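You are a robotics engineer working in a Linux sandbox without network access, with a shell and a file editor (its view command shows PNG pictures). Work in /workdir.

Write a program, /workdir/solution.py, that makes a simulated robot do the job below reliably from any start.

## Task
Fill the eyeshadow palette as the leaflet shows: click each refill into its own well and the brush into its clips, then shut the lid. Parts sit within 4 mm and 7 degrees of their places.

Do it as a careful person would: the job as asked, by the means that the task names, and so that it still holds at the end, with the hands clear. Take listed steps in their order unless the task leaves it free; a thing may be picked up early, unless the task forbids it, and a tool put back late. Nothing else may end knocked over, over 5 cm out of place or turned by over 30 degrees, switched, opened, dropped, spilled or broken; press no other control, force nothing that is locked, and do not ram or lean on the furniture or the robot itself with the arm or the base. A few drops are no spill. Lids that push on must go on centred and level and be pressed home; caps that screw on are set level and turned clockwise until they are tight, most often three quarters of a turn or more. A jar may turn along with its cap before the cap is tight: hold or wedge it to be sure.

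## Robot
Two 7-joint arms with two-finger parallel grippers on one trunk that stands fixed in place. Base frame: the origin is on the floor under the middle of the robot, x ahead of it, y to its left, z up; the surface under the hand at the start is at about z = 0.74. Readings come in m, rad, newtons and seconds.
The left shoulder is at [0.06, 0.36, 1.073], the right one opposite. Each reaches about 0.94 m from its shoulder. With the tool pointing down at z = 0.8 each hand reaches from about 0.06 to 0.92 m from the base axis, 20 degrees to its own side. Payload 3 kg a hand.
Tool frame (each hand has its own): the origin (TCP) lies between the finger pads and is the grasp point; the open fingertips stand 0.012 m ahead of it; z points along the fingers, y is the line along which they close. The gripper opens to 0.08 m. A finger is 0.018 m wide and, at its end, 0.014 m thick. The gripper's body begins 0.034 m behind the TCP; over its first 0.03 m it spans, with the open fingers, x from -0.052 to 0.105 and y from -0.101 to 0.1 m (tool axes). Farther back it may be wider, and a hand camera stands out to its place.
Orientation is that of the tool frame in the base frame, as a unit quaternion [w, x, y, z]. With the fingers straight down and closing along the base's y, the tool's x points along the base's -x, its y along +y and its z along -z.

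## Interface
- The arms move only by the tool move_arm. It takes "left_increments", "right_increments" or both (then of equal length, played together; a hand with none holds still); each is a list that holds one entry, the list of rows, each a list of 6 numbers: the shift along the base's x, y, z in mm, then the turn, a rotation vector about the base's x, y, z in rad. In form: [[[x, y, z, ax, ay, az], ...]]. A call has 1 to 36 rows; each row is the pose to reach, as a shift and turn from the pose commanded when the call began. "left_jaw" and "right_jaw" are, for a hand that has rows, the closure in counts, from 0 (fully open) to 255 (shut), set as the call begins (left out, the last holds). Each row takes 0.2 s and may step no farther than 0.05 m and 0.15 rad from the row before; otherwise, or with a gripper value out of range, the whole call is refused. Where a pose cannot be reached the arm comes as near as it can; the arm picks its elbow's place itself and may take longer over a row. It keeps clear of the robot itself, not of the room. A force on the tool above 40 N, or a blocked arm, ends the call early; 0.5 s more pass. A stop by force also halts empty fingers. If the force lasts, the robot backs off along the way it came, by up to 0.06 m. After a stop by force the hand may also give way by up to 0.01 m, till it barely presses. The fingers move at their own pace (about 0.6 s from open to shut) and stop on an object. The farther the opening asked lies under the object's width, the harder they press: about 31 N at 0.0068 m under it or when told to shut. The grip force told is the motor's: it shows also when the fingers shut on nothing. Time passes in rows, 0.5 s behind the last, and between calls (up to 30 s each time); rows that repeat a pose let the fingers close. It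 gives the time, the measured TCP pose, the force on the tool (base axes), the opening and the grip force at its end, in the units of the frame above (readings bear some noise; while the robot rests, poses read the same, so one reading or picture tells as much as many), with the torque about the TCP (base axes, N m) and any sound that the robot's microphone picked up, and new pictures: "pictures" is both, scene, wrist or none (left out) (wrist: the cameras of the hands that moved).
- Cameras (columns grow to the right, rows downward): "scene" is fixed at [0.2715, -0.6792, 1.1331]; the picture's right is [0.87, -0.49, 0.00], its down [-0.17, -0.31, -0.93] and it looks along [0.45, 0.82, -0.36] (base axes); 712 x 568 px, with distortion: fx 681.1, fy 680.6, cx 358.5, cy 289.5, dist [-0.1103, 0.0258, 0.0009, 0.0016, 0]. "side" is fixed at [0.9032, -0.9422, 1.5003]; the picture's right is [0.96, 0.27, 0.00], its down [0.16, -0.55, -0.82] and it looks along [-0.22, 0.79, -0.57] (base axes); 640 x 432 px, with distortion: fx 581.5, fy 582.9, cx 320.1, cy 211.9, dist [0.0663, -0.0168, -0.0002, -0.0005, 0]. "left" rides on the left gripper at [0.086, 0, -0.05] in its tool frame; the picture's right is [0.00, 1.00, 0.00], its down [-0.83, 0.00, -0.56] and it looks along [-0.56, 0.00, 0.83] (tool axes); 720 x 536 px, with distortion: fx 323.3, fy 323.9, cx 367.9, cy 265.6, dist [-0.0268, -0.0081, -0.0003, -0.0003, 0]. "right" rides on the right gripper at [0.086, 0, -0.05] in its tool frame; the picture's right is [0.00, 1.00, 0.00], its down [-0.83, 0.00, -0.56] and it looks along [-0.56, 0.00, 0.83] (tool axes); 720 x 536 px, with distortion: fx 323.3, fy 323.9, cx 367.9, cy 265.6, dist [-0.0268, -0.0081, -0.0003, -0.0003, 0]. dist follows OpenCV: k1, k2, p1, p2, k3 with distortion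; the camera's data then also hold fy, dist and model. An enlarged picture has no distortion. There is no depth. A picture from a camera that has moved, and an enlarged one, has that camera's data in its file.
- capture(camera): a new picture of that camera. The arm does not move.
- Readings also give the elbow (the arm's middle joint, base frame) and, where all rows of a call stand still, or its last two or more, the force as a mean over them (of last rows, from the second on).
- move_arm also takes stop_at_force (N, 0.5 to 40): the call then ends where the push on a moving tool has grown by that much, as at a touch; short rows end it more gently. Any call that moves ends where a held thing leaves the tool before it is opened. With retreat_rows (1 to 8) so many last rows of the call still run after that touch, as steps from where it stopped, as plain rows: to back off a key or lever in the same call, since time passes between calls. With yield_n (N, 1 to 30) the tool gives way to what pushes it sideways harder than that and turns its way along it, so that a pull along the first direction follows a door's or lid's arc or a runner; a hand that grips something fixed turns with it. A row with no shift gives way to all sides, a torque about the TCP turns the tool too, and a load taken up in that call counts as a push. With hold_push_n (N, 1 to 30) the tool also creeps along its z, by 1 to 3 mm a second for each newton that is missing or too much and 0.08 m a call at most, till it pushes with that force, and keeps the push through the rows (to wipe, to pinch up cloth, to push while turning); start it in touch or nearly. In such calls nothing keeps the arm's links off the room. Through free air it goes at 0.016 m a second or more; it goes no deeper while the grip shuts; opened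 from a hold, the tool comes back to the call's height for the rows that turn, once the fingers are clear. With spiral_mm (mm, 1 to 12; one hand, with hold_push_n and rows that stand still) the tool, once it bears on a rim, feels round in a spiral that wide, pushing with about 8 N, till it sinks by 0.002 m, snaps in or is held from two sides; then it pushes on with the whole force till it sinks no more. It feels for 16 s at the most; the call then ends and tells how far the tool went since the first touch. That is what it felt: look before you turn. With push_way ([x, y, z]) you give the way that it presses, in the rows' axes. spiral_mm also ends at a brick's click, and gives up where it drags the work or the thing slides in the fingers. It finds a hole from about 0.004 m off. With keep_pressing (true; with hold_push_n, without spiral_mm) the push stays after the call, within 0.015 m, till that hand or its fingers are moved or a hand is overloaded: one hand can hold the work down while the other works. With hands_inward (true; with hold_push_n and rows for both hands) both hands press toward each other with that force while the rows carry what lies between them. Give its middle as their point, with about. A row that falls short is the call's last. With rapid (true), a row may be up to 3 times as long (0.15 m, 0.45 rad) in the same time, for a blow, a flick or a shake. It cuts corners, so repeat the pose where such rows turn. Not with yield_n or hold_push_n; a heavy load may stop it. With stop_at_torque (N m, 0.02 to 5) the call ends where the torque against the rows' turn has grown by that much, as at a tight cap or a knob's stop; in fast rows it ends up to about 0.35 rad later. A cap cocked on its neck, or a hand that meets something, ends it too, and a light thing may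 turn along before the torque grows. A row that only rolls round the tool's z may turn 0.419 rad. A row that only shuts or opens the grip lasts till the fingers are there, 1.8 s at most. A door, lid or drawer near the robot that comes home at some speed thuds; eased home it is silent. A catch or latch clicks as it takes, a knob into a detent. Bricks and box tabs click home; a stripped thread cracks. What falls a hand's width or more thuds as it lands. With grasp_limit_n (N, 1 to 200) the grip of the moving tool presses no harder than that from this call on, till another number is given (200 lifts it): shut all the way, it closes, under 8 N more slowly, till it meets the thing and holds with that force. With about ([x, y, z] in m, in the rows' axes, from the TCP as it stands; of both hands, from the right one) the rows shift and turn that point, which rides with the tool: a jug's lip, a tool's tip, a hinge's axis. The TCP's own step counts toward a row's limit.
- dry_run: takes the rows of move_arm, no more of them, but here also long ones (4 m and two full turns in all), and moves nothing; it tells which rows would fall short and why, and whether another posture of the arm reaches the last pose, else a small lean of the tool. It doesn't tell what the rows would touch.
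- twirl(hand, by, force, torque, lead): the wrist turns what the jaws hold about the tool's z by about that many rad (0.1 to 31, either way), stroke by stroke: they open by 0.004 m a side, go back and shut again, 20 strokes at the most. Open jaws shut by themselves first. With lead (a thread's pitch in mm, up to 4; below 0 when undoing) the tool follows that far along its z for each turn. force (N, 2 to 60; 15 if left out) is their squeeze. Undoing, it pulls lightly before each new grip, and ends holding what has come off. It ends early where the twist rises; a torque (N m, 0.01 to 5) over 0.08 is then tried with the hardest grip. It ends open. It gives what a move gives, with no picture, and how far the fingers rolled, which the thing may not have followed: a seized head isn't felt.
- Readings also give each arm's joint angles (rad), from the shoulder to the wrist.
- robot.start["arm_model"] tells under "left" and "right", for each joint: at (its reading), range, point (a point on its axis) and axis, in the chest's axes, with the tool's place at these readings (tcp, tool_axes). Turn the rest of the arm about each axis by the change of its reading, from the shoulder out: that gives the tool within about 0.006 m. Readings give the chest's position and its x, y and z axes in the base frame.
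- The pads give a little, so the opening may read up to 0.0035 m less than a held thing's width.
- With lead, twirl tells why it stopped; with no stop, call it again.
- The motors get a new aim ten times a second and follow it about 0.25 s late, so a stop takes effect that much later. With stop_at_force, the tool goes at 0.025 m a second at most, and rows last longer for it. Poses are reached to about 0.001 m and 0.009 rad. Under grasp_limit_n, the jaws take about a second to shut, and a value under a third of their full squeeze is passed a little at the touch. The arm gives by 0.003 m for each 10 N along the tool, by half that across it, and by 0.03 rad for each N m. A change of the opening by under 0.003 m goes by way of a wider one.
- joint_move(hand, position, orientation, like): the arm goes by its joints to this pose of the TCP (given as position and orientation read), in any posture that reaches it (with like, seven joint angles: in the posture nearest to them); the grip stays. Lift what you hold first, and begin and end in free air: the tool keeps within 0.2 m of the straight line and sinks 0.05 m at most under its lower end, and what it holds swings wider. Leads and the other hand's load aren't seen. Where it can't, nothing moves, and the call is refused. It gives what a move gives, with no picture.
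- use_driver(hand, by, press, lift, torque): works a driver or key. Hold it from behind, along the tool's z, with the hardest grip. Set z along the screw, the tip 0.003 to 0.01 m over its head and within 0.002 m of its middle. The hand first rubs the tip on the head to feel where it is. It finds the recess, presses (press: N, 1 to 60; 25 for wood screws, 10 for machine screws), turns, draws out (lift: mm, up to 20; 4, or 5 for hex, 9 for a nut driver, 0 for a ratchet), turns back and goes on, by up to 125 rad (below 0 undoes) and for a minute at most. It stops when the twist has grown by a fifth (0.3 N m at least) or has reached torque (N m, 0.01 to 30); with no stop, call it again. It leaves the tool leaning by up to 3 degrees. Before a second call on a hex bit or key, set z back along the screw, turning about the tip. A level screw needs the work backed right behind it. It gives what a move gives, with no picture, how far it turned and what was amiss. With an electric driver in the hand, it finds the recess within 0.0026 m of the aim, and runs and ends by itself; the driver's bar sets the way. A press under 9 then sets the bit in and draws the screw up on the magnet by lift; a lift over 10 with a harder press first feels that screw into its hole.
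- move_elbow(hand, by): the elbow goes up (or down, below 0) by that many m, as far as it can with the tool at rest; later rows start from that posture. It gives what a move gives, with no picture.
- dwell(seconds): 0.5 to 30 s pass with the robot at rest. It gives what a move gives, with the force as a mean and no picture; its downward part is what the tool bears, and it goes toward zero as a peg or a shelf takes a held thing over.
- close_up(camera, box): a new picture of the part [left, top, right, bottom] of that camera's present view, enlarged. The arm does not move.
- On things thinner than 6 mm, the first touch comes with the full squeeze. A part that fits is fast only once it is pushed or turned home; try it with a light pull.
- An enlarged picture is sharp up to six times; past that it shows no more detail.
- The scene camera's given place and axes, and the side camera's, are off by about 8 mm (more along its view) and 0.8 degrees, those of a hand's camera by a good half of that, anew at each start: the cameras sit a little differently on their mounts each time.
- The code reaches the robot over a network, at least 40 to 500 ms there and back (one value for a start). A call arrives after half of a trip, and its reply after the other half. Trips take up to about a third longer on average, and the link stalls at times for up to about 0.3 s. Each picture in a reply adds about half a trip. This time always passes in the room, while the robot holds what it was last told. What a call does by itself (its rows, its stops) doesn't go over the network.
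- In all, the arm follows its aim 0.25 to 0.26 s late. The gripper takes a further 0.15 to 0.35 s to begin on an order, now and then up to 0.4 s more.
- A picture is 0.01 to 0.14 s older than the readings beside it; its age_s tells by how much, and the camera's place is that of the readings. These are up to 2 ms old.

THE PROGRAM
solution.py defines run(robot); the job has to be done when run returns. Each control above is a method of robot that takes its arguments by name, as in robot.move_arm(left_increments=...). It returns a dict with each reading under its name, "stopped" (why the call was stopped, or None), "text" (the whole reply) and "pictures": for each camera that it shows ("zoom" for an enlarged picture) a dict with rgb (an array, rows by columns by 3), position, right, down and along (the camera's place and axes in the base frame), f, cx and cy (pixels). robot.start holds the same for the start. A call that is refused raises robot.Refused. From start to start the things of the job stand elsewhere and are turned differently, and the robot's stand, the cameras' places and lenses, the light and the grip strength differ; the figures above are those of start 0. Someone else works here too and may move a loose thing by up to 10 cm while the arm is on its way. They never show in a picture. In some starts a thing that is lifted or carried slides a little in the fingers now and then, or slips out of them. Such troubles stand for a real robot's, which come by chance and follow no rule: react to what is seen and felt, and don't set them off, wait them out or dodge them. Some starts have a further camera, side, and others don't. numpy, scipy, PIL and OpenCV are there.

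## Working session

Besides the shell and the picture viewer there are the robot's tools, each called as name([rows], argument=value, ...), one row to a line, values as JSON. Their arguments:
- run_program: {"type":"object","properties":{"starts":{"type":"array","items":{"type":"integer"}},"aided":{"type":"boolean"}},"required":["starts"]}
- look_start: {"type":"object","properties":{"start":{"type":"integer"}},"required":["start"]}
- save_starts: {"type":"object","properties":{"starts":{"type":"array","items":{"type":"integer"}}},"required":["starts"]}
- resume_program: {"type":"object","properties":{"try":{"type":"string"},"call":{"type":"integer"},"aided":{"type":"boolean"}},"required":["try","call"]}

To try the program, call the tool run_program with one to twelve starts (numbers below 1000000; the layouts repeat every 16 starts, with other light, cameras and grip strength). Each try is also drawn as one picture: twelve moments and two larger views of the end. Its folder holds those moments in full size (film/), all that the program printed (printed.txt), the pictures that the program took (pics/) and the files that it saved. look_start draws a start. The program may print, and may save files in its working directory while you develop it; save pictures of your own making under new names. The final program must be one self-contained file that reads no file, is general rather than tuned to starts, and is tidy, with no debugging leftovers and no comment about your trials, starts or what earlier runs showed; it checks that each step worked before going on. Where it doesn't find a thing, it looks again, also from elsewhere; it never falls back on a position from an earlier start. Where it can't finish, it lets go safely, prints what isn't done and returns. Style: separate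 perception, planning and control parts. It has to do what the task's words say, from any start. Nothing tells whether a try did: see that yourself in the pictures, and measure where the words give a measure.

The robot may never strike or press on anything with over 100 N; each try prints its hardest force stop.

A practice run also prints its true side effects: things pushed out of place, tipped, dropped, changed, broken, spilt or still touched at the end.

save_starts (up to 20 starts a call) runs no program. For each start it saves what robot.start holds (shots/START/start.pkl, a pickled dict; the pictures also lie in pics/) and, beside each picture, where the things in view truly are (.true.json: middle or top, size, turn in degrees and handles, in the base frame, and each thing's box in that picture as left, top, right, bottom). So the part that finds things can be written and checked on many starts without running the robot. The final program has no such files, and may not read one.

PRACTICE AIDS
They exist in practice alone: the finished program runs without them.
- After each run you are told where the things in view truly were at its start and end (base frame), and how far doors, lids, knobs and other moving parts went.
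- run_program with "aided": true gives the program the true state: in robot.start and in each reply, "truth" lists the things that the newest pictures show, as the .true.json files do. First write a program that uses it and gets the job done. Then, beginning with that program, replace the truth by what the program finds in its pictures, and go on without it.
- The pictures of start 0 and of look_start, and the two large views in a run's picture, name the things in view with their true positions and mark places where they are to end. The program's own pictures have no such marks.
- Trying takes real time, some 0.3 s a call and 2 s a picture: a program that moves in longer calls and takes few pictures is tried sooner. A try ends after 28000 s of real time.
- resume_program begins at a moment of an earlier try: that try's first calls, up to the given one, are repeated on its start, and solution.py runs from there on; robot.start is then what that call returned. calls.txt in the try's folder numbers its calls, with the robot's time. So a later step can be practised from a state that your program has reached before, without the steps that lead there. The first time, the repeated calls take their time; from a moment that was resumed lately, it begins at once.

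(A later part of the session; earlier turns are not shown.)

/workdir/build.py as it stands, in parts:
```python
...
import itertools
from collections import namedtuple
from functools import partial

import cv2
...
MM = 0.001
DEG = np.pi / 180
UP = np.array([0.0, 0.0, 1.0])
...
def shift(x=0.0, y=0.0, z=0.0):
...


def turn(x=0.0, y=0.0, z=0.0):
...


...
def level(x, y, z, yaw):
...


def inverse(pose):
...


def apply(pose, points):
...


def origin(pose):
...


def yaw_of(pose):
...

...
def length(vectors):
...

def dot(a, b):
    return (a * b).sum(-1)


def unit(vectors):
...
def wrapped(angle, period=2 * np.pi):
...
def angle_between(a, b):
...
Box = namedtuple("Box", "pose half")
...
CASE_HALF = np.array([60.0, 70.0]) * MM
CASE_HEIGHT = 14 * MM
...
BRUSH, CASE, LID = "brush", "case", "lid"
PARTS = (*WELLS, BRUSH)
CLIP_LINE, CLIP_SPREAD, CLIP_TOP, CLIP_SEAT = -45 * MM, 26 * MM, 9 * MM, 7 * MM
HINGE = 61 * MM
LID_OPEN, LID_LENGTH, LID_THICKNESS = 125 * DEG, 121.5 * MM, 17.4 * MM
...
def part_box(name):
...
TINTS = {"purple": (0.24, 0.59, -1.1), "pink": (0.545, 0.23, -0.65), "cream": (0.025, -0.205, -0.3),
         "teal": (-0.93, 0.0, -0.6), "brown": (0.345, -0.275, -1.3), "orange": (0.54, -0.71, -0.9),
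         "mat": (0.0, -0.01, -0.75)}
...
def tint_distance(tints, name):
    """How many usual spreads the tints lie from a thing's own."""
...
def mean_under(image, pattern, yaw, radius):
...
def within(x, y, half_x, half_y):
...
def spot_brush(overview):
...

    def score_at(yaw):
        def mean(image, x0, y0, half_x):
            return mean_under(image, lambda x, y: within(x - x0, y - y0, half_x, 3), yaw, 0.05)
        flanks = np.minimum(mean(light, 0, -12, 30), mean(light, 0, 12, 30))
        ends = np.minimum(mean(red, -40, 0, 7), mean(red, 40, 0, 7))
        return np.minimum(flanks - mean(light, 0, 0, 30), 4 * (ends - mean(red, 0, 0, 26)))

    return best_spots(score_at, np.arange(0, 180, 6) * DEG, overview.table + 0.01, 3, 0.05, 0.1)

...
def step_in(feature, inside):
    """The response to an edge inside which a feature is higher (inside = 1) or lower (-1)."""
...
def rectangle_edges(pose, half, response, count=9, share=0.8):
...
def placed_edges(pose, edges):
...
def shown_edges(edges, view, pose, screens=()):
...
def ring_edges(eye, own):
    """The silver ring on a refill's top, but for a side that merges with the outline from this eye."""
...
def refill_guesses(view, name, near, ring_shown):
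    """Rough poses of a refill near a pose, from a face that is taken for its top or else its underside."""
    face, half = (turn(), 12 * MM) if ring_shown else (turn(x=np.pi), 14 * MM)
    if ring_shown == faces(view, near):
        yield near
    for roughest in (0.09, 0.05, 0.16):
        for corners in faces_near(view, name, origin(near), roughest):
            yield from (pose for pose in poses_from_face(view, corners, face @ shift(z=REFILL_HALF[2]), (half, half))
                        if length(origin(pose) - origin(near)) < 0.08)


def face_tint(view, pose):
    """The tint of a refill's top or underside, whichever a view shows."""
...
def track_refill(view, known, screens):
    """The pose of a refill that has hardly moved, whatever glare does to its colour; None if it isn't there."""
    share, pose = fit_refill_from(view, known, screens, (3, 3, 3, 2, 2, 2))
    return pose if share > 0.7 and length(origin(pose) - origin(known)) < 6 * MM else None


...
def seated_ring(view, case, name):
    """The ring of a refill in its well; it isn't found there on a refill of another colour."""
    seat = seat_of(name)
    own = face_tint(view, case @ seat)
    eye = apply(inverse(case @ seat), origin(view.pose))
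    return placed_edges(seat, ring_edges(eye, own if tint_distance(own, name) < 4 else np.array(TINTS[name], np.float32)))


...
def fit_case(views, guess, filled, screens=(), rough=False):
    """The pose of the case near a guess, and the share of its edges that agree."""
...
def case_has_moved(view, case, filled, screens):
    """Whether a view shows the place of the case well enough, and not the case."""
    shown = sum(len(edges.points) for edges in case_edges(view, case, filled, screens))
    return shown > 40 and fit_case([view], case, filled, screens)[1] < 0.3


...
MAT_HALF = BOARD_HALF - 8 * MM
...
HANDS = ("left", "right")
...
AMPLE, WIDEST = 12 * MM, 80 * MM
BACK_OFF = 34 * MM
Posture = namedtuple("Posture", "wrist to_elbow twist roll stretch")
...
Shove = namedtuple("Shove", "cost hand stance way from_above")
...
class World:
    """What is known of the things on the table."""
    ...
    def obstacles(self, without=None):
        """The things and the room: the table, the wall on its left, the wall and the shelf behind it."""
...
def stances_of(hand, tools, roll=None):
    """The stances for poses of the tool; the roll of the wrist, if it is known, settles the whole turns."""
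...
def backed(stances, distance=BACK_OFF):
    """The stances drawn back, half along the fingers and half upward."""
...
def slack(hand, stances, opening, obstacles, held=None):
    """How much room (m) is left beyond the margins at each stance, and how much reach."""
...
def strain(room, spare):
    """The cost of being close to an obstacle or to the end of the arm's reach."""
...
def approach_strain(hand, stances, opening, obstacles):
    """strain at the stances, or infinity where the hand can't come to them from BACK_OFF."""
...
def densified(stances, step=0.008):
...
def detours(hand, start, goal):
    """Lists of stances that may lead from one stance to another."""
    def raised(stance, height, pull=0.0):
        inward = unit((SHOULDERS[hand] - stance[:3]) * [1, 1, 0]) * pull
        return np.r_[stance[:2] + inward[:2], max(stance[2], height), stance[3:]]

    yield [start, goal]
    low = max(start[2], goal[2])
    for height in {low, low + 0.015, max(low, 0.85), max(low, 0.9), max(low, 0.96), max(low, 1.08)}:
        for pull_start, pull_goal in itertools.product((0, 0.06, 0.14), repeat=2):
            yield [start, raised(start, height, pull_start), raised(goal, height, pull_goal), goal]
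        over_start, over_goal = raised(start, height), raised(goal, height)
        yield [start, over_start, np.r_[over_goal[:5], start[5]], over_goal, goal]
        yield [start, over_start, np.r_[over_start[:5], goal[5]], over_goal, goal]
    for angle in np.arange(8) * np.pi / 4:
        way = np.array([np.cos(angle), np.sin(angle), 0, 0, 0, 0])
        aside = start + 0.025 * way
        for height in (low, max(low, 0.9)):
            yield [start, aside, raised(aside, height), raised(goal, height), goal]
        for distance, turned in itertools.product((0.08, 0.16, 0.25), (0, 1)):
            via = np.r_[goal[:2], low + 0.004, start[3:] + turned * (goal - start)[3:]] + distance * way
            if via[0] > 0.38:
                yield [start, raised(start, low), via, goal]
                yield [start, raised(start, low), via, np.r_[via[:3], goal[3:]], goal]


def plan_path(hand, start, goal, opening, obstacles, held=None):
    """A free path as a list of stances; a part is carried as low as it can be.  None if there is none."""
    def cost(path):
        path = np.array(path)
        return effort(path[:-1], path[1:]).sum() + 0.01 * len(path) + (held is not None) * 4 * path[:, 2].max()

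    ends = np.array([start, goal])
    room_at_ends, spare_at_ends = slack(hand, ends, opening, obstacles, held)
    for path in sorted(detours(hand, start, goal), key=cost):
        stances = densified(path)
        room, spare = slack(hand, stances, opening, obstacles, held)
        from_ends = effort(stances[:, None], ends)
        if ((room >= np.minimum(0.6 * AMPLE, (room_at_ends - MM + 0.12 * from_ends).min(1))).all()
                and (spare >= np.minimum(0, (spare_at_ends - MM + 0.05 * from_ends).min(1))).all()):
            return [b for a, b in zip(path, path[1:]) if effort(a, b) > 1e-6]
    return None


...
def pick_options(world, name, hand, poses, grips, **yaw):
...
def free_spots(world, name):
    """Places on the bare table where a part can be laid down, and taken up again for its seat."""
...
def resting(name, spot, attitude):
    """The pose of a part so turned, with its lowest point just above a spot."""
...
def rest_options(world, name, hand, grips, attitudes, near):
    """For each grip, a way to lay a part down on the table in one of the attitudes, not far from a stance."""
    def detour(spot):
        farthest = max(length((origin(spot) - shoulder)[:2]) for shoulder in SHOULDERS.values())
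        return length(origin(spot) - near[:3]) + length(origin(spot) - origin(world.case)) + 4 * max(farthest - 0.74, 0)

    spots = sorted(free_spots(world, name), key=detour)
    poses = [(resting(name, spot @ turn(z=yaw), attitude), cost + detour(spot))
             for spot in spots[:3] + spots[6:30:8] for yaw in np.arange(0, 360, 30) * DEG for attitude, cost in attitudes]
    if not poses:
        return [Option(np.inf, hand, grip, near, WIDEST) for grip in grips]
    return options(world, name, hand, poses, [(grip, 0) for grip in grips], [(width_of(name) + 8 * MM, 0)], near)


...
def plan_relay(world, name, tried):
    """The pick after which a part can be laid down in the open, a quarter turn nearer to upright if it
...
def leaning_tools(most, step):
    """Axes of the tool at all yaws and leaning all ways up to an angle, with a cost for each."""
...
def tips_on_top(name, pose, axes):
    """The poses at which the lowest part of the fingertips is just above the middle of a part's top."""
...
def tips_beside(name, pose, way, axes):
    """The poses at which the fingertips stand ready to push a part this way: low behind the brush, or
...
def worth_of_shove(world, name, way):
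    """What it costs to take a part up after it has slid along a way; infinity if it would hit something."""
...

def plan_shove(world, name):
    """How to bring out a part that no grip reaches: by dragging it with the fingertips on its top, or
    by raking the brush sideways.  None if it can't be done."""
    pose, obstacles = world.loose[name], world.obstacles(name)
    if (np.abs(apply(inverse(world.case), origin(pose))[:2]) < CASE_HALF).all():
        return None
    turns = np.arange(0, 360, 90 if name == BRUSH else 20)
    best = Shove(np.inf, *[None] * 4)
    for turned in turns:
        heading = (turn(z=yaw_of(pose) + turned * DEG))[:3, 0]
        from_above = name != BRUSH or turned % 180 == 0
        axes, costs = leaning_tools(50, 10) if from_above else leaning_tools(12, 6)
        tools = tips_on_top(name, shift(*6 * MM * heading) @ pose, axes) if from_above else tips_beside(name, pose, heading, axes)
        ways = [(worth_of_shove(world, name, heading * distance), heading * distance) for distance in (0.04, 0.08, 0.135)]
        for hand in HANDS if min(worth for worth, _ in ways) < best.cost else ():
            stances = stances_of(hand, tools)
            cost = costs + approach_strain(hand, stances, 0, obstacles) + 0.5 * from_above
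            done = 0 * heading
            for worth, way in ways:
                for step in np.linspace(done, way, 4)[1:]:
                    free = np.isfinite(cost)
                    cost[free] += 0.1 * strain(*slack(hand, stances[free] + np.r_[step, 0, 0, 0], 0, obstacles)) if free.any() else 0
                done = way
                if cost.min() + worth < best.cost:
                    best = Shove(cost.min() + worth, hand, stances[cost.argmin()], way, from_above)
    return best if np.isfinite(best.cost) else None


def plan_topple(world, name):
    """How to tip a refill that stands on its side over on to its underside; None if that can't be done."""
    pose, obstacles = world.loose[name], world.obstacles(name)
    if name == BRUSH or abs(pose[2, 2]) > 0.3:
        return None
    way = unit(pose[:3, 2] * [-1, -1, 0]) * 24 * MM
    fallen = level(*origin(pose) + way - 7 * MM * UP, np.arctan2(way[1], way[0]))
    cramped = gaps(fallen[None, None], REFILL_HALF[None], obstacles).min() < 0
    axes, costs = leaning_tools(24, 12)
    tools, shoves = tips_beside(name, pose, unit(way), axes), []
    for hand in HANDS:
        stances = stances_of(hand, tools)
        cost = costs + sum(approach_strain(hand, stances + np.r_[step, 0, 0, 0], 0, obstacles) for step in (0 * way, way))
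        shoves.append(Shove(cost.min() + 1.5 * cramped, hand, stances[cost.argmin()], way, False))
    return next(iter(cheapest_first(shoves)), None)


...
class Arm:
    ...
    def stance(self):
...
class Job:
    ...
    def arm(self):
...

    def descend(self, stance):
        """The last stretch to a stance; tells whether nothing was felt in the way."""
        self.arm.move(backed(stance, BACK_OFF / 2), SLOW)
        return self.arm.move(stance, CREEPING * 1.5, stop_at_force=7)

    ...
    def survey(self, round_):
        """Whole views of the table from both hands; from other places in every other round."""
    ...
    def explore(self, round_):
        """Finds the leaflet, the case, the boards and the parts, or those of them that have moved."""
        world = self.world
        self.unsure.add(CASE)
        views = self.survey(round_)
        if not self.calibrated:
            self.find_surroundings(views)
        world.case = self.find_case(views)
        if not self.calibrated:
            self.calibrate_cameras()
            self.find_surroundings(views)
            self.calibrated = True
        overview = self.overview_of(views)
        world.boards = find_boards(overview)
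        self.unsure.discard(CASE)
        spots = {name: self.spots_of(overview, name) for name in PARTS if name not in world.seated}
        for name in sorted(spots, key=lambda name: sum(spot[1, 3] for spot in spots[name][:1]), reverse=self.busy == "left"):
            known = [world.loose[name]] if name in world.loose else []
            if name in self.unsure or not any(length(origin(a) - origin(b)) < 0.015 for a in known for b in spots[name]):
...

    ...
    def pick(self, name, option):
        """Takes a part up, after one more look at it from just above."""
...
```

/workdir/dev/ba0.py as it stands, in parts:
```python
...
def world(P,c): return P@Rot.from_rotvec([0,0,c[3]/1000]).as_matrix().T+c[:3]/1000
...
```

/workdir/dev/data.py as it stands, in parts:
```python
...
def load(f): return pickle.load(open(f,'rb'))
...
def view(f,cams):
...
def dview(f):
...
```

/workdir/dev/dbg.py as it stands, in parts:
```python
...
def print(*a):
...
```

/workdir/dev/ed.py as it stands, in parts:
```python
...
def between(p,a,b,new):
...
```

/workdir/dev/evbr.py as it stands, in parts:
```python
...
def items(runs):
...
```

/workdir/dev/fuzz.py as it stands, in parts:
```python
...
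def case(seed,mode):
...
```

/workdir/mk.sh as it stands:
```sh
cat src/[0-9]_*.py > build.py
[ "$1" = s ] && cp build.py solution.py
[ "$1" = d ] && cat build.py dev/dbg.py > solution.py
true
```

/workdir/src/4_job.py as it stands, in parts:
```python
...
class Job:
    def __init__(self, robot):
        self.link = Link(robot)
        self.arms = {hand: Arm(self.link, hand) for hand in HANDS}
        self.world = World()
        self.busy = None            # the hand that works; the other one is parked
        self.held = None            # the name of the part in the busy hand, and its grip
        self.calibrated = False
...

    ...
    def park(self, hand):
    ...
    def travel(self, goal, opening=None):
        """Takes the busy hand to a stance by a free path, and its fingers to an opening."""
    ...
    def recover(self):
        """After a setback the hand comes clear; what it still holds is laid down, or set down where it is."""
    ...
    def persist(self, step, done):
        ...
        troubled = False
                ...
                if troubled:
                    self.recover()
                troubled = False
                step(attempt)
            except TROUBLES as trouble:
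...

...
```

View /workdir/runs/025_start19/film.png

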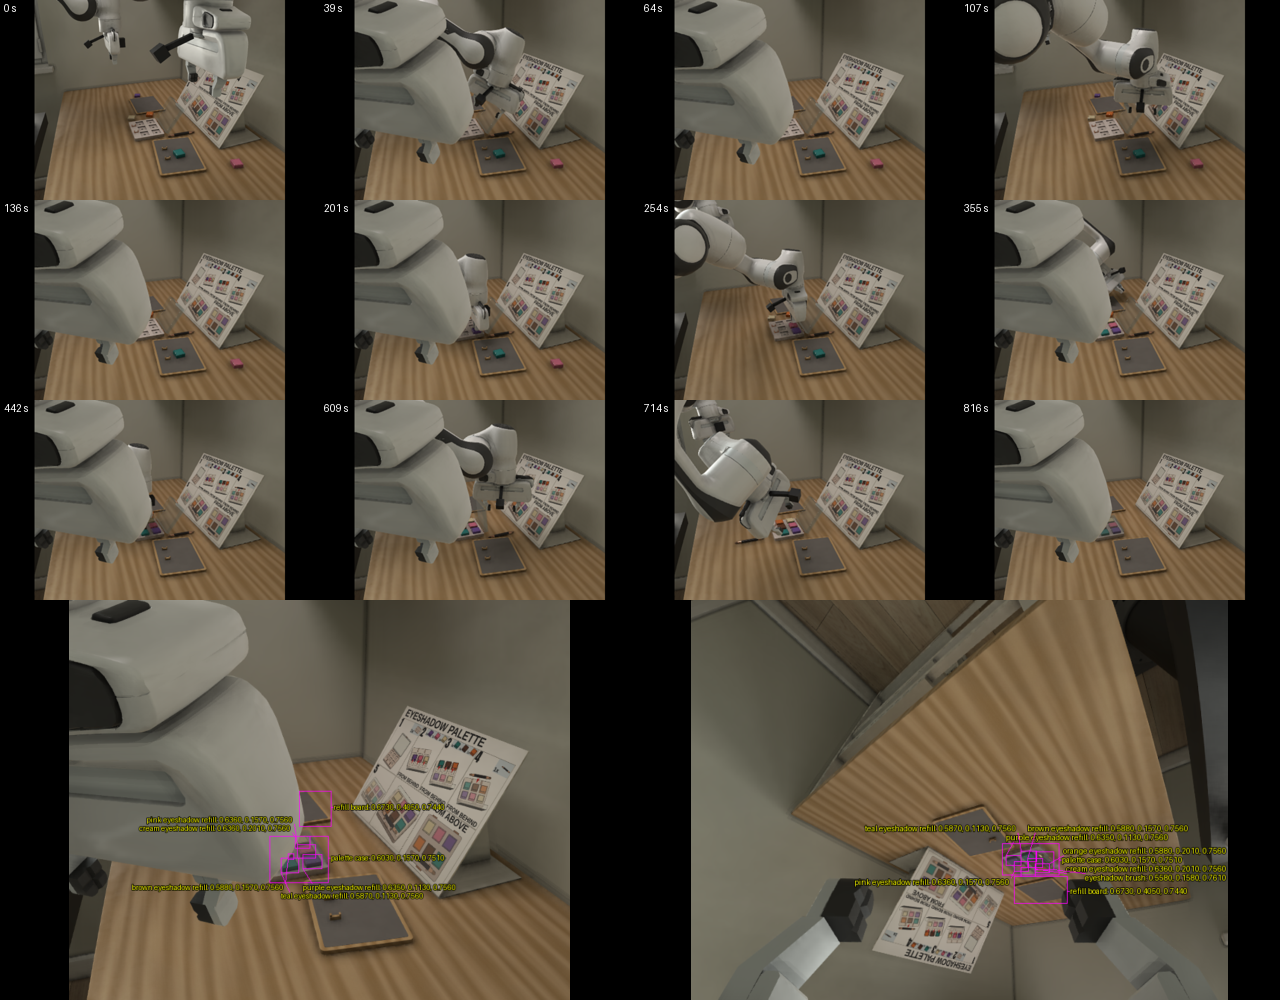

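```bash
cd /workdir; ls runs/025_start19/v2[5-8]*; cat > /tmp/p1.py <<'E'
import sys,glob,re; sys.path.insert(0,'/workdir/dev')
from data import *
import time
v,w,D=dview('/workdir/runs/025_start19/v259.pkl')
w.lid_angles=[S.LID_RAISED]
w.loose['brush']=S.level(.7308,.074,.7444,np.radians(178))
tr=S.plan_relay(w,'brush',[]); p=tr.pick; print(p.cost,p.hand,p.stance,S.inverse(p.grip)[:3,3])
st=S.backed(p.stance)
o=S.rest_options(w,'brush',p.hand,[p.grip],S.UPRIGHT,st)[0]; print(o.cost,o.stance)
held=S.Box(p.grip,S.part_box('brush').half); obs=w.obstacles('brush')
print(S.plan_path(p.hand,st,S.backed(o.stance),.01,obs,held))
print(S.slack(p.hand,np.array([st,S.backed(o.stance)]),.01,obs,held))
for dz in (0,.02,.05,.1,.15,.2):
    print(dz,[ (np.round(np.array(S.slack(p.hand,st+np.r_[dx,dy,dz,0,0,0],.01,obs,held))[:,0]*1000)).tolist() for dx,dy in((0,0),(0,-.03),(0,-.06),(-.03,0),(-.03,-.06),(-.06,-.1))])
E
OMP_NUM_THREADS=1 python3 /tmp/p1.py
```

```text
runs/025_start19/v258.pkl
runs/025_start19/v259.pkl
runs/025_start19/v274.pkl
runs/025_start19/v283.pkl
1.8517382618096223 left [ 0.773  0.073  0.753  0.    -0.     0.14 ] [0.042 0.    0.009]
0.5801159992325438 [ 0.492  0.12   0.754  0.    -0.     0.175]
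None
(array([0.002, 0.014]), array([0.023, 0.128]))
0 [[2.0, 23.0], [14.0, 11.0], [-1000.0, -1.0], [3.0, 50.0], [12.0, 25.0], [9.0, 32.0]]
0.02 [[2.0, 25.0], [14.0, 13.0], [14.0, 1.0], [3.0, 53.0], [14.0, 27.0], [9.0, 34.0]]
0.05 [[2.0, 27.0], [14.0, 15.0], [14.0, 2.0], [3.0, 55.0], [14.0, 29.0], [11.0, 36.0]]
0.1 [[3.0, 27.0], [14.0, 15.0], [14.0, 3.0], [3.0, 55.0], [14.0, 30.0], [14.0, 37.0]]
0.15 [[14.0, 24.0], [14.0, 12.0], [-1000.0, -1.0], [14.0, 51.0], [14.0, 26.0], [14.0, 33.0]]
0.2 [[14.0, 17.0], [14.0, 5.0], [-1000.0, -7.0], [14.0, 44.0], [14.0, 19.0], [14.0, 26.0]]
```

```bash
cd /workdir; cat > /tmp/e.py <<'E'
import sys; sys.path.insert(0,'/workdir/dev'); from ed import *
sub(p,"""        for height in (low, max(low, 0.9)):
            yield [start, aside,""","""        for height in {low, max(low, 0.9), max(low, 0.93)}:
            yield [start, aside,""")
sub(p,"""    for path in sorted(detours(hand, start, goal), key=cost):
        stances = densified(path)""","""    for wanted, path in itertools.product((0.6 * AMPLE, 0.25 * AMPLE), sorted(detours(hand, start, goal), key=cost)):
        stances = densified(path)""")
sub(p,"np.minimum(0.6 * AMPLE, (room_at_ends","np.minimum(wanted, (room_at_ends")
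sub(v,'''    """Whether a view shows the place of the case well enough, and not the case."""''','''    """Whether a view shows the place of the case well enough, and not the case.  From afar, fewer of its
    edges are found the fuller it is."""''')
sub(v,"fit_case([view], case, filled, screens)[1] < 0.3","fit_case([view], case, filled, screens)[1] < 0.5 - 0.04 * len(filled)")
sub(j,"""        self.world = World()
""","""        self.home = self.stances()
        self.world = World()
""")
sub(j,"""        self.recover()
        self.park(self.busy)
""","""        \"\"\"Takes both hands back to where they began.\"\"\"
        self.recover()
        self.park(self.busy)
        for self.busy in HANDS:
            self.travel(self.home[self.busy], WIDEST)
""")
E
python3 /tmp/e.py; sed -i 's/        for self.busy in HANDS:/        for hand in HANDS:\n            self.busy = hand/; s/self.travel(self.home\[self.busy\], WIDEST)/self.travel(self.home[hand], WIDEST)/' src/4_job.py; tail -22 src/4_job.py; sh mk.sh; OMP_NUM_THREADS=1 python3 /tmp/p1.py | sed -n 1,4p
python3 - <<'E'
import pickle,glob,numpy as np
for f in sorted(glob.glob('/workdir/shots/*/start.pkl'))[:20]:
    s=pickle.load(open(f,'rb')); print(f.split('/')[-2],s['left_position'],s['right_position'],s['left_orientation'],s['right_orientation'])
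E
```

```text
        steps += [(f"putting in the {name}", partial(self.fill, name), partial(world.seated.__contains__, name))
                  for name in PARTS]
        steps += [("shutting the lid", self.shut_lid, lambda: max(world.lid_angles) == 0)]
        for index, (title, step, done) in enumerate(steps):
            if not self.persist(step, done):
                return [title for title, _, _ in steps[index:]]
            print(f"done: {title}")
        return []

    def finish(self):
        self.recover()
        self.park(self.busy)


def run(robot):
    job = Job(robot)
    left_over = job.do()
    try:
        job.finish()
    except TROUBLES as trouble:
        print(f"setback: {trouble}")
    print("not done: " + ", ".join(left_over) if left_over else "the palette is filled and shut")
1.8517382618096223 left [ 0.773  0.073  0.753  0.    -0.     0.14 ] [0.042 0.    0.009]
0.5801159992325438 [ 0.492  0.12   0.754  0.    -0.     0.175]
None
(array([0.002, 0.014]), array([0.023, 0.128]))
0 [0.5679, 0.1538, 1.0139] [0.5264, -0.3002, 1.0212] [0.0, 0.0, 1.0, 0.0] [0.0, 0.0, 1.0, 0.0]
1 [0.6293, 0.1993, 0.9954] [0.5503, -0.2262, 1.0099] [0.0, 0.0, 1.0, 0.0] [0.0, 0.0, 1.0, 0.0]
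10 [0.5197, 0.1524, 1.035] [0.494, -0.2602, 1.0415] [0.0, 0.0, 1.0, 0.0] [0.0, 0.0, 1.0, 0.0]
11 [0.6318, 0.2321, 1.0097] [0.5994, -0.2813, 0.9939] [0.0, 0.0, 1.0, 0.0] [0.0, -0.001, 1.0, 0.0]
12 [0.514, 0.3082, 0.987] [0.5113, -0.162, 0.9837] [0.0, 0.0, 1.0, 0.0] [0.0, 0.0, 1.0, 0.0]
13 [0.5209, 0.142, 1.0771] [0.4324, -0.2926, 1.0196] [0.0, 0.0, 1.0, 0.0] [0.0, 0.0, 1.0, 0.0]
14 [0.4855, 0.1868, 1.0766] [0.5754, -0.211, 1.0317] [0.0, -0.001, 1.0, 0.0] [0.0, 0.0, 1.0, 0.0]
15 [0.5725, 0.2233, 1.0801] [0.5764, -0.2218, 1.0011] [0.0, 0.0, 1.0, 0.0] [0.0, 0.0, 1.0, 0.0]
2 [0.4054, 0.3162, 1.0081] [0.6629, -0.1648, 1.074] [0.0, 0.0, 1.0, 0.0] [0.0, 0.0, 1.0, 0.0]
3 [0.5962, 0.2738, 0.9923] [0.6804, -0.1523, 1.0793] [0.0, -0.001, 1.0, 0.0] [0.0, 0.0, 1.0, 0.0]
4 [0.5006, 0.2413, 1.0316] [0.6115, -0.2572, 1.0219] [0.0, 0.0, 1.0, 0.0] [0.0, 0.0, 1.0, 0.0]
5 [0.6035, 0.2144, 1.0827] [0.5717, -0.3157, 1.0851] [0.0, 0.0, 1.0, 0.0] [0.0, 0.0, 1.0, 0.0]
6 [0.4717, 0.2255, 1.0804] [0.5996, -0.2206, 0.9832] [0.0, 0.0, 1.0, 0.0] [0.0, 0.0, 1.0, 0.0]
7 [0.5096, 0.2809, 1.061] [0.5285, -0.1576, 1.0694] [0.0, 0.0, 1.0, 0.0] [0.0, 0.0, 1.0, 0.0]
8 [0.6419, 0.275, 1.0643] [0.484, -0.2165, 1.061] [0.0, 0.0, 1.0, 0.0] [0.0, 0.0, 1.0, 0.0]
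9 [0.5381, 0.2637, 1.0582] [0.5366, -0.2915, 1.0361] [0.0, 0.0, 1.0, 0.0] [0.0, 0.0, 1.0, 0.0]Traceback (most recent call last):
  File "/tmp/e.py", line 2, in <module>
    sub(p,"""        for height in (low, max(low, 0.9)):
        ^
NameError: name 'p' is not defined
```

```bash
cd /workdir; cat dev/ed.py; sed -i "s/^sub(\([pvjcg]\),/sub('\1',/" /tmp/e.py; python3 /tmp/e.py; sed -i 's/        for self.busy in HANDS:/        for hand in HANDS:\n            self.busy = hand/; s/self.travel(self.home\[self.busy\], WIDEST)/self.travel(self.home[hand], WIDEST)/' src/4_job.py; tail -20 src/4_job.py; sh mk.sh; OMP_NUM_THREADS=1 python3 /tmp/p1.py | sed -n 1,4p
```

```text
def sub(p,a,b,n=1):
    p={'g':'src/0_geometry.py','v':'src/1_perception.py','p':'src/2_planning.py','c':'src/3_control.py','j':'src/4_job.py','d':'dev/dbg.py'}.get(p,p)
    s=open(p).read(); assert s.count(a)>=1,(p,a); open(p,'w').write(s.replace(a,b) if n==0 else s.replace(a,b,n))
def between(p,a,b,new):
    p={'g':'src/0_geometry.py','v':'src/1_perception.py','p':'src/2_planning.py','c':'src/3_control.py','j':'src/4_job.py','d':'dev/dbg.py'}.get(p,p)
    s=open(p).read(); i=s.index(a); k=s.index(b,i+1) if b else len(s); open(p,'w').write(s[:i]+new+s[k:])
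            print(f"done: {title}")
        return []

    def finish(self):
        """Takes both hands back to where they began."""
        self.recover()
        self.park(self.busy)
        for hand in HANDS:
            self.busy = hand
            self.travel(self.home[hand], WIDEST)


def run(robot):
    job = Job(robot)
    left_over = job.do()
    try:
        job.finish()
    except TROUBLES as trouble:
        print(f"setback: {trouble}")
    print("not done: " + ", ".join(left_over) if left_over else "the palette is filled and shut")
1.8517382618096223 left [ 0.773  0.073  0.753  0.    -0.     0.14 ] [0.042 0.    0.009]
0.5801159992325438 [ 0.492  0.12   0.754  0.    -0.     0.175]
[array([0.755, 0.055, 0.787, 0.   , 0.   , 0.14 ]), array([0.755, 0.055, 0.93 , 0.   , 0.   , 0.14 ]), array([0.492, 0.12 , 0.93 , 0.   , 0.   , 0.175]), array([0.492, 0.12 , 0.788, 0.   , 0.   , 0.175])]
(array([0.002, 0.014]), array([0.023, 0.128]))
```

```bash
cd /workdir; cat > /tmp/e.py <<'E'
import sys; sys.path.insert(0,'/workdir/dev'); from ed import *
sub('j',"""        self.unsure.add(CASE)
        views = self.survey(round_)
""","""        self.unsure.add(CASE)
        self.rise()
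        views = self.survey(round_)
""")
sub('j',"""    def descend(self, stance):""","""    def rise(self):
        \"\"\"Lifts a low hand above the lid's height, wherever the case may stand by now.\"\"\"
        clear = self.world.table + CASE_HEIGHT + LID_LENGTH + BACK_OFF
        if self.busy and self.arm.stance[2] < clear:
            self.travel(np.r_[self.arm.stance[:2], clear, self.arm.stance[3:]])

    def descend(self, stance):""")
E
python3 /tmp/e.py; sh mk.sh; awk 'length>120{print FILENAME":"FNR": "length}' src/*.py; python3 - <<'E'
import ast,re,collections
src=open('/workdir/build.py').read(); t=ast.parse(src)
names=[]
for n in ast.walk(t):
    if isinstance(n,(ast.FunctionDef,ast.ClassDef)): names.append(n.name)
for n in t.body:
    if isinstance(n,ast.Assign):
        for x in ast.walk(n.targets[0]):
            if isinstance(x,ast.Name): names.append(x.id)
for n in ast.walk(t):
    if isinstance(n,ast.Attribute) and isinstance(n.ctx,ast.Store): names.append(n.attr)
for n in set(names):
    if len(re.findall(r'\b'+n+r'\b',src))<2: print('unused',n)
for f in ast.walk(t):
    if isinstance(f,ast.FunctionDef):
        loads={x.id for x in ast.walk(f) if isinstance(x,ast.Name) and isinstance(x.ctx,ast.Load)}
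        st={x.id for x in ast.walk(f) if isinstance(x,ast.Name) and isinstance(x.ctx,ast.Store)}|{a.arg for a in f.args.args}
        u=st-loads-{'_','self'}
        if u: print(f.name,u)
E
grep -n -i -E "trial|debug|earlier|start [0-9]|layout" build.py
```

```text
src/1_perception.py:227: 127
src/1_perception.py:445: 121
src/1_perception.py:504: 122
src/1_perception.py:623: 127
src/1_perception.py:686: 126
src/1_perception.py:690: 121
src/2_planning.py:107: 122
src/2_planning.py:333: 125
src/2_planning.py:346: 136
src/2_planning.py:375: 125
src/2_planning.py:395: 122
src/2_planning.py:517: 127
src/2_planning.py:531: 125
src/2_planning.py:548: 130
src/2_planning.py:549: 122
src/2_planning.py:557: 133
src/2_planning.py:576: 122
src/4_job.py:142: 125
src/4_job.py:144: 121
src/4_job.py:245: 126
unused CLIP_SPREAD
unused CLIP_TOP
unused run
429:        earlier = np.max([np.roll(lines, k, 1) for k in inward], 0) / 0.02
430:        return cv2.GaussianBlur(0.17 * lines / (lines + 0.05) / (1 + ground ** 4 + earlier ** 4), (31, 1), 0.25 * steps_per_mm)
```

```bash
cd /workdir; for x in $(awk 'length>120{print FILENAME":"FNR}' src/*.py); do f=${x%:*}; n=${x#*:}; echo "$x"; sed -n "${n}p" $f; done
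```

```text
src/1_perception.py:227
        return cv2.GaussianBlur(0.17 * lines / (lines + 0.05) / (1 + ground ** 4 + earlier ** 4), (31, 1), 0.25 * steps_per_mm)
src/1_perception.py:445
            expected = length(origin(pose) - origin(near)) < 3 * MM and angle_between(pose[:3, 2], near[:3, 2]) < 4 * DEG
src/1_perception.py:504
    return placed_edges(seat, ring_edges(eye, own if tint_distance(own, name) < 4 else np.array(TINTS[name], np.float32)))
src/1_perception.py:623
        scored = [(score - 10 * (length(origin(pose) - origin(guess)) < 6 * MM and abs(pose[2, 0] - guess[2, 0]) < 0.05), pose)
src/1_perception.py:686
        around = mean_under(image, lambda x, y: within(x, y, *MAT_HALF / MM + 10) & ~within(x, y, *MAT_HALF / MM), yaw, 0.135)
src/1_perception.py:690
        return [shown_edges(rectangle_edges(np.eye(4), MAT_HALF, step_in(warmth, -1), 14), view, pose, overview.screens)]
src/2_planning.py:107
    return Posture(wrist, -np.cos(slope) * ahead - np.sin(slope) * UP, np.arccos(np.clip(dot(outward, untwisted), -1, 1)),
src/2_planning.py:333
        return [(turn(z=flip) @ turn(x=roll * DEG), 0.02 * abs(roll)) for flip in (0, np.pi) for roll in (0, -8, 8, -16, 16)]
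src/2_planning.py:346
    base = base + (0.5 * length(stances[:, 3:5]) + 0.02 * turning + np.where(keep_yaw & (turning > 0.6), np.inf, 0)).reshape(base.shape)
src/2_planning.py:375
    places = np.array([[shift(x, y, world.table)] for x in np.arange(0.42, 0.72, 0.03) for y in np.arange(-0.36, 0.4, 0.03)])
src/2_planning.py:395
             for spot in spots[:3] + spots[6:30:8] for yaw in np.arange(0, 360, 30) * DEG for attitude, cost in attitudes]
src/2_planning.py:517
    return np.r_[way + unit(way) * MM, 0, 0, wrapped(yaw_of(seat) - yaw_of(pose), np.pi / 2)] if offset[2] > 2.5 * MM else None
src/2_planning.py:531
    picks = [min(pick.cost for hand in HANDS for pick in pick_options(world, name, hand, [(end, 0)], grips)) for end in ends]
src/2_planning.py:548
        tools = tips_on_top(name, shift(*6 * MM * heading) @ pose, axes) if from_above else tips_beside(name, pose, heading, axes)
src/2_planning.py:549
        ways = [(worth_of_shove(world, name, heading * distance), heading * distance) for distance in (0.04, 0.08, 0.135)]
src/2_planning.py:557
                    cost[free] += 0.1 * strain(*slack(hand, stances[free] + np.r_[step, 0, 0, 0], 0, obstacles)) if free.any() else 0
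src/2_planning.py:576
        cost = costs + sum(approach_strain(hand, stances + np.r_[step, 0, 0, 0], 0, obstacles) for step in (0 * way, way))
src/4_job.py:142
        for name in sorted(spots, key=lambda name: sum(spot[1, 3] for spot in spots[name][:1]), reverse=self.busy == "left"):
src/4_job.py:144
            if name in self.unsure or not any(length(origin(a) - origin(b)) < 0.015 for a in known for b in spots[name]):
src/4_job.py:245
        final = pick_options(self.world, name, self.busy, shallower, [(option.grip, 0)], near=option.stance, keep_yaw=True)[0]
```

```bash
cd /workdir; cp -r src dev/src_025; cat > /tmp/e.py <<'E'
import sys; sys.path.insert(0,'/workdir/dev'); from ed import *
sub('g',"from collections import namedtuple\n","from collections import namedtuple\nfrom contextlib import suppress\n")
sub('g',"CLIP_LINE, CLIP_SPREAD, CLIP_TOP, CLIP_SEAT = -45 * MM, 26 * MM, 9 * MM, 7 * MM","CLIP_LINE, CLIP_SEAT = -45 * MM, 7 * MM")
sub('j',"""            self.travel(np.r_[self.arm.stance[:2], clear, self.arm.stance[3:]])
""","""            with suppress(Setback):
                self.travel(np.r_[self.arm.stance[:2], clear, self.arm.stance[3:]])
""")
sub('v',"""        return cv2.GaussianBlur(0.17 * lines / (lines + 0.05) / (1 + ground ** 4 + earlier ** 4), (31, 1), 0.25 * steps_per_mm)
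""","""        first = 0.17 * lines / (lines + 0.05) / (1 + ground ** 4 + earlier ** 4)
        return cv2.GaussianBlur(first, (31, 1), 0.25 * steps_per_mm)
""")
sub('v',"""            expected = length(origin(pose) - origin(near)) < 3 * MM and angle_between(pose[:3, 2], near[:3, 2]) < 4 * DEG
""","""            expected = distance(pose, near) < 3 * MM and angle_between(pose[:3, 2], near[:3, 2]) < 4 * DEG
""")
sub('g',"""def dot(a, b):""","""def distance(pose, other):
    return length(origin(pose) - origin(other))


def dot(a, b):""")
sub('v',"""    own = face_tint(view, case @ seat)
    eye = apply(inverse(case @ seat), origin(view.pose))
    return placed_edges(seat, ring_edges(eye, own if tint_distance(own, name) < 4 else np.array(TINTS[name], np.float32)))
""","""    seen = face_tint(view, case @ seat)
    own = seen if tint_distance(seen, name) < 4 else np.array(TINTS[name], np.float32)
    return placed_edges(seat, ring_edges(apply(inverse(case @ seat), origin(view.pose)), own))
""")
sub('v',"(length(origin(pose) - origin(guess)) < 6 * MM and","(distance(pose, guess) < 6 * MM and")
sub('v',"if length(origin(pose) - origin(near)) < 0.08)","if distance(pose, near) < 0.08)")
sub('v',"length(origin(pose) - origin(known)) < 6 * MM","distance(pose, known) < 6 * MM")
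sub('v',"""    def score_at(yaw):
        inside = mean_under(image, lambda x, y: within(x, y, *MAT_HALF / MM), yaw, 0.135)
        around = mean_under(image, lambda x, y: within(x, y, *MAT_HALF / MM + 10) & ~within(x, y, *MAT_HALF / MM), yaw, 0.135)
        return inside - around

    def edges_at(view, pose):
        return [shown_edges(rectangle_edges(np.eye(4), MAT_HALF, step_in(warmth, -1), 14), view, pose, overview.screens)]
""","""    def mat(x, y, wider=0):
        return within(x, y, *MAT_HALF / MM + wider)

    def score_at(yaw):
        around = mean_under(image, lambda x, y: mat(x, y, 10) & ~mat(x, y), yaw, 0.135)
        return mean_under(image, mat, yaw, 0.135) - around

    def edges_at(view, pose):
        edges = rectangle_edges(np.eye(4), MAT_HALF, step_in(warmth, -1), 14)
        return [shown_edges(edges, view, pose, overview.screens)]
""")
sub('p',"""    return Posture(wrist, -np.cos(slope) * ahead - np.sin(slope) * UP, np.arccos(np.clip(dot(outward, untwisted), -1, 1)),
""","""    twisted = np.arccos(np.clip(dot(outward, untwisted), -1, 1))
    return Posture(wrist, -np.cos(slope) * ahead - np.sin(slope) * UP, twisted,
""")
sub('p',"""        return [(turn(z=flip) @ turn(x=roll * DEG), 0.02 * abs(roll)) for flip in (0, np.pi) for roll in (0, -8, 8, -16, 16)]
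""","""        return [(turn(z=flip) @ turn(x=roll * DEG), 0.02 * abs(roll))
                for flip in (0, np.pi) for roll in (0, -8, 8, -16, 16)]
""")
sub('p',"""    base = base + (0.5 * length(stances[:, 3:5]) + 0.02 * turning + np.where(keep_yaw & (turning > 0.6), np.inf, 0)).reshape(base.shape)
""","""    awkward = 0.5 * length(stances[:, 3:5]) + 0.02 * turning + np.where(keep_yaw & (turning > 0.6), np.inf, 0)
    base = base + awkward.reshape(base.shape)
""")
sub('p',"""    places = np.array([[shift(x, y, world.table)] for x in np.arange(0.42, 0.72, 0.03) for y in np.arange(-0.36, 0.4, 0.03)])
""","""    places = np.array([[shift(x, y, world.table)]
                       for x in np.arange(0.42, 0.72, 0.03) for y in np.arange(-0.36, 0.4, 0.03)])
""")
sub('p',"""    spots = sorted(free_spots(world, name), key=detour)
    poses = [(resting(name, spot @ turn(z=yaw), attitude), cost + detour(spot))
             for spot in spots[:3] + spots[6:30:8] for yaw in np.arange(0, 360, 30) * DEG for attitude, cost in attitudes]
""","""    spots, yaws = sorted(free_spots(world, name), key=detour), np.arange(0, 360, 30) * DEG
    poses = [(resting(name, spot @ turn(z=yaw), attitude), cost + detour(spot))
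             for spot in spots[:3] + spots[6:30:8] for yaw in yaws for attitude, cost in attitudes]
""")
sub('p',"length(origin(spot) - origin(world.case))","distance(spot, world.case)")
sub('p',"""    return np.r_[way + unit(way) * MM, 0, 0, wrapped(yaw_of(seat) - yaw_of(pose), np.pi / 2)] if offset[2] > 2.5 * MM else None
""","""    turning = wrapped(yaw_of(seat) - yaw_of(pose), np.pi / 2)
    return np.r_[way + unit(way) * MM, 0, 0, turning] if offset[2] > 2.5 * MM else None
""")
sub('p',"""    picks = [min(pick.cost for hand in HANDS for pick in pick_options(world, name, hand, [(end, 0)], grips)) for end in ends]
""","""    picks = [min(pick.cost for hand in HANDS for pick in pick_options(world, name, hand, [(end, 0)], grips))
             for end in ends]
""")
between('p',"def plan_shove(world, name):","def plan_topple",'''def shove_along(world, name, heading, from_above, bound):
    """The best shove of a part in a direction that costs less than a bound; None if there is none."""
    pose, obstacles, best = world.loose[name], world.obstacles(name), None
    if from_above:
        axes, costs = leaning_tools(50, 10)
        tools = tips_on_top(name, shift(*6 * MM * heading) @ pose, axes)
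    else:
        axes, costs = leaning_tools(12, 6)
        tools = tips_beside(name, pose, heading, axes)
    ways = np.outer((0, 0.04, 0.08, 0.135), heading)
    worths = [worth_of_shove(world, name, way) for way in ways[1:]]
    for hand in HANDS if min(worths) < bound else ():
        stances = stances_of(hand, tools)
        cost = costs + approach_strain(hand, stances, 0, obstacles) + 0.5 * from_above
        for done, way, worth in zip(ways, ways[1:], worths):
            for step in np.linspace(done, way, 4)[1:]:
                free = np.isfinite(cost)
                if free.any():
                    cost[free] += 0.1 * strain(*slack(hand, stances[free] + np.r_[step, 0, 0, 0], 0, obstacles))
            if cost.min() + worth < bound:
                bound = cost.min() + worth
                best = Shove(bound, hand, stances[cost.argmin()], way, from_above)
    return best


def plan_shove(world, name):
    """How to bring out a part that no grip reaches: by dragging it with the fingertips on its top, or
    by raking the brush sideways.  None if it can't be done."""
    pose, best = world.loose[name], None
    if (np.abs(apply(inverse(world.case), origin(pose))[:2]) < CASE_HALF).all():
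        return None
    for turned in range(0, 360, 90 if name == BRUSH else 20):
        heading = turn(z=yaw_of(pose) + turned * DEG)[:3, 0]
        from_above = name != BRUSH or turned % 180 == 0
        best = shove_along(world, name, heading, from_above, best.cost if best else np.inf) or best
    return best


''')
sub('p',"""        cost = costs + sum(approach_strain(hand, stances + np.r_[step, 0, 0, 0], 0, obstacles) for step in (0 * way, way))
""","""        cost = costs + sum(approach_strain(hand, at, 0, obstacles) for at in (stances, stances + np.r_[way, 0, 0, 0]))
""")
sub('j',"""        for name in sorted(spots, key=lambda name: sum(spot[1, 3] for spot in spots[name][:1]), reverse=self.busy == "left"):
""","""        leftness = {name: found[0][1, 3] if found else 0 for name, found in spots.items()}
        for name in sorted(spots, key=leftness.get, reverse=self.busy == "left"):
""")
sub('j',"any(length(origin(a) - origin(b)) < 0.015 for","any(distance(a, b) < 0.015 for")
sub('j',"""        final = pick_options(self.world, name, self.busy, shallower, [(option.grip, 0)], near=option.stance, keep_yaw=True)[0]
""","""        final, = pick_options(self.world, name, self.busy, shallower, [(option.grip, 0)],
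                              near=option.stance, keep_yaw=True)
""")
E
python3 /tmp/e.py; grep -n -w "distance" src/*.py | grep -v "distance(" 
```

```text
src/2_planning.py:121:def backed(stances, distance=BACK_OFF):
src/2_planning.py:123:    away = unit(UP - tools_at(stances)[:, :3, 2]) * distance
src/2_planning.py:179:    for distance in (BACK_OFF, BACK_OFF / 2):
src/2_planning.py:182:            cost[free] += 0.3 * strain(*slack(hand, backed(stances[free], distance), opening, obstacles))
src/2_planning.py:216:        for distance, turned in itertools.product((0.08, 0.16, 0.25), (0, 1)):
src/2_planning.py:217:            via = np.r_[goal[:2], low + 0.004, start[3:] + turned * (goal - start)[3:]] + distance * way
src/2_planning.py:246:def viewing_stance(hand, point, distance, swing, pitch, roll=0.0, aside=0.0):
src/2_planning.py:249:    sight = unit(np.array([-0.56, aside, 0.83])) * distance
src/2_planning.py:262:        stances = np.array([viewing_stance(hand, origin(world.case), distance, swing * share, pitch * share - outward,
src/2_planning.py:264:                            for share in (1, 0.6) for outward in (0, 0.2, 0.4) for distance in (0.2, 0.24, 0.29, 0.34)])
```

```bash
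cd /workdir; sed -i -E 's/(^|[^_a-z])distance\(/\1distance_between(/g' src/*.py; grep -n "distance_between" src/*.py | cut -c1-170; sh mk.sh; awk 'length>120{print FILENAME":"FNR": "length}' src/*.py; cat /tmp/t9.py
```

```text
src/0_geometry.py:72:def distance_between(pose, other):
src/1_perception.py:401:                        if distance_between(pose, near) < 0.08)
src/1_perception.py:434:    return pose if share > 0.7 and distance_between(pose, known) < 6 * MM else None
src/1_perception.py:446:            expected = distance_between(pose, near) < 3 * MM and angle_between(pose[:3, 2], near[:3, 2]) < 4 * DEG
src/1_perception.py:624:        scored = [(score - 10 * (distance_between(pose, guess) < 6 * MM and abs(pose[2, 0] - guess[2, 0]) < 0.05), pose)
src/2_planning.py:395:        return length(origin(spot) - near[:3]) + distance_between(spot, world.case) + 4 * max(farthest - 0.74, 0)
src/4_job.py:146:            if name in self.unsure or not any(distance_between(a, b) < 0.015 for a in known for b in spots[name]):
import sys; sys.path.insert(0,'/workdir/dev')
from data import *
import time
def desc(o):
    g=S.inverse(o.grip); return f"{o.hand[0]}(p{np.degrees(np.arctan2(-g[0,2],-g[2,2])):.0f} c{o.cost:.1f})"
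def sim(w,n):
    o=f' {n[:3]}:'
    for k in range(5):
        w.lid_angles=[S.LID_OPEN]
        t0=time.time(); means,tr=S.choose_means(w,n,'left',[],[])
        if tr is None: o+='NONE'; break
        if means=='raise the lid': o+='LID '; w.lid_angles=[S.LID_RAISED]
        if means=='shove':
            sh=tr
            o+=f'SHOVE({sh.hand[0]} c{sh.cost:.1f} {sh.way[:2]} lean{np.degrees(sh.stance[3:5]).round()} top{sh.from_above} {time.time()-t0:.0f}s)'; w.loose[n]=S.shift(*sh.way)@w.loose[n]; continue
        p=tr.pick; o+=desc(p)
        end=S.rest_options(w,n,p.hand,[p.grip],tr.attitudes,p.stance)[0] if tr.attitudes else S.seat_options(w,n,p.hand,[p.grip])[0]
        path=S.plan_path(end.hand,S.backed(p.stance),S.backed(end.stance),.032,w.obstacles(n),S.Box(p.grip,S.part_box(n).half))
        o+='!nopath' if path is None else (f'h{max(p[2] for p in path):.2f}' if max(p[2] for p in path)>.83 else '')
        if not tr.attitudes: break
        w.loose[n]=S.tools_at(end.stance)[0]@p.grip; o+=f'>z{w.loose[n][2,2]:.1f} '
    w.loose[n]=w.seat(n); h,st=S.plan_press(w,n,S.PARKED,'left')
    if h is None: o+='NOPRESS'
    elif S.length(st[3:5])>.1: o+=f'P{np.degrees(S.length(st[3:5])):.0f}'
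    w.loose.pop(n); w.seated.append(n); return o
if __name__=='__main__':
  for s in (map(int,sys.argv[1:]) if sys.argv[1:] else sorted(DIRS)):
    w=world_for(s); w.wall=.6; t0=time.time()
    print(s,''.join(sim(w,n) for n in S.PARTS),round(time.time()-t0),flush=True)
```

```bash
cd /workdir; (OMP_NUM_THREADS=1 timeout 500 python3 /tmp/t9.py 16 17 18 19 20 21 22 23 > /tmp/o1 &  OMP_NUM_THREADS=1 timeout 500 python3 /tmp/t9.py 24 25 26 27 28 29 30 31 > /tmp/o2; wait); cat /tmp/o1 /tmp/o2; sh mk.sh d
```

```text
16  pur:l(p-8 c0.5) pin:r(p16 c1.0) cre:l(p-0 c0.4) tea:r(p-0 c0.2) bro:l(p-0 c0.5) ora:l(p-0 c0.4) bru:r(p-0 c0.9) 2
17  pur:l(p-0 c0.4) pin:r(p-0 c0.5) cre:l(p-0 c0.4) tea:r(p-0 c0.2) bro:l(p-0 c0.4) ora:l(p-0 c0.4) bru:l(p-0 c0.7) 2
18  pur:l(p-0 c0.5) pin:l(p-0 c0.4) cre:LID l(p-0 c0.2)h0.90>z1.0 l(p-0 c0.4) tea:r(p-0 c0.2) bro:l(p8 c0.7) ora:l(p-0 c0.4) bru:l(p-0 c0.7) 6
19  pur:l(p40 c1.4) pin:r(p-8 c0.9) cre:l(p-0 c0.4) tea:l(p-0 c0.2) bro:SHOVE(l c2.3 [-0.131  0.031] lean[-20. -30.] topTrue 1s)l(p-0 c0.4) ora:l(p24 c1.3) bru:LID l(p-0 c1.8)h0.90>z1.0 l(p-0 c0.7) 7
20  pur:l(p-0 c0.2) pin:l(p-0 c0.4)h0.90 cre:l(p-0 c0.6) tea:r(p-0 c0.2)h0.90 bro:l(p-0 c0.4) ora:l(p-0 c0.4) bru:SHOVE(r c1.4 [ 0.014 -0.079] lean[ 0. -0.] topTrue 1s)r(p-0 c0.7)h0.90 4
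21  pur:r(p-0 c0.2)P8 pin:r(p-0 c0.4) cre:l(p-0 c0.4) tea:r(p-0 c0.2) bro:l(p-0 c0.4) ora:l(p-0 c0.4) bru:r(p-0 c0.7) 2
22  pur:l(p-0 c0.2) pin:r(p-0 c0.4) cre:l(p-0 c0.4) tea:r(p-0 c0.2) bro:l(p-0 c0.4) ora:l(p-0 c0.4) bru:r(p-0 c0.7) 2
23  pur:l(p16 c1.1) pin:r(p-0 c0.4)P8 cre:LID l(p-0 c0.2)>z1.0 r(p-0 c0.4) tea:r(p-0 c0.2) bro:l(p-0 c0.4)h0.85 ora:l(p-0 c0.4)h0.90 bru:l(p-0 c0.8) 6
24  pur:l(p-0 c0.2) pin:r(p8 c0.7) cre:l(p-0 c0.4) tea:l(p-16 c1.3)h0.85 bro:r(p40 c1.6)h0.90 ora:l(p-0 c0.4) bru:l(p-0 c0.9) 9
25  pur:l(p-8 c0.4)P8 pin:l(p-0 c0.4) cre:l(p-0 c0.4) tea:r(p-0 c0.2) bro:l(p-0 c0.4) ora:l(p-8 c0.8) bru:r(p-0 c0.7) 2
26  pur:l(p-0 c0.4) pin:r(p-8 c0.8) cre:l(p-0 c0.4) tea:r(p-0 c0.2) bro:l(p-0 c0.5) ora:l(p-0 c0.6) bru:r(p-0 c0.7) 2
27  pur:l(p-0 c0.2) pin:l(p-0 c0.4) cre:l(p-0 c0.4) tea:r(p-0 c0.5)h0.90 bro:l(p-0 c0.4) ora:l(p-0 c0.4) bru:r(p-0 c0.6) 3
28  pur:l(p-8 c0.5) pin:l(p-0 c0.5)h0.85 cre:l(p-0 c0.4) tea:r(p-0 c0.2)h0.85 bro:l(p-0 c0.4) ora:l(p32 c1.4) bru:l(p-0 c0.6) 7
29  pur:l(p-0 c0.2) pin:r(p-0 c0.2)h0.90>z1.0 l(p-0 c0.4) cre:l(p24 c1.5)P11 tea:r(p8 c0.5)h0.90 bro:SHOVE(l c2.1 [-0.079  0.011] lean[-10. -40.] topTrue 1s)l(p-0 c1.0) ora:l(p-0 c0.5) bru:r(p-16 c1.7)h0.85 6
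30  pur:l(p-0 c0.2) pin:r(p-8 c1.0)h0.85 cre:l(p-0 c0.4) tea:r(p-0 c0.2)h0.85 bro:l(p-0 c0.4) ora:l(p-0 c0.4) bru:SHOVE(l c1.2 [-0.08  0.  ] lean[  0. -12.] topFalse 1s)l(p-0 c0.7) 4
31  pur:l(p16 c0.8)h0.90 pin:r(p-8 c0.6)P8 cre:l(p-0 c0.2)h0.85>z1.0 r(p-0 c0.4) tea:l(p-0 c0.3) bro:l(p-0 c0.4)h0.90 ora:SHOVE(l c1.1 [0.006 0.04 ] lean[-10.   0.] topTrue 1s)l(p-0 c0.4)h0.90 bru:r(p-0 c0.7) 4
```

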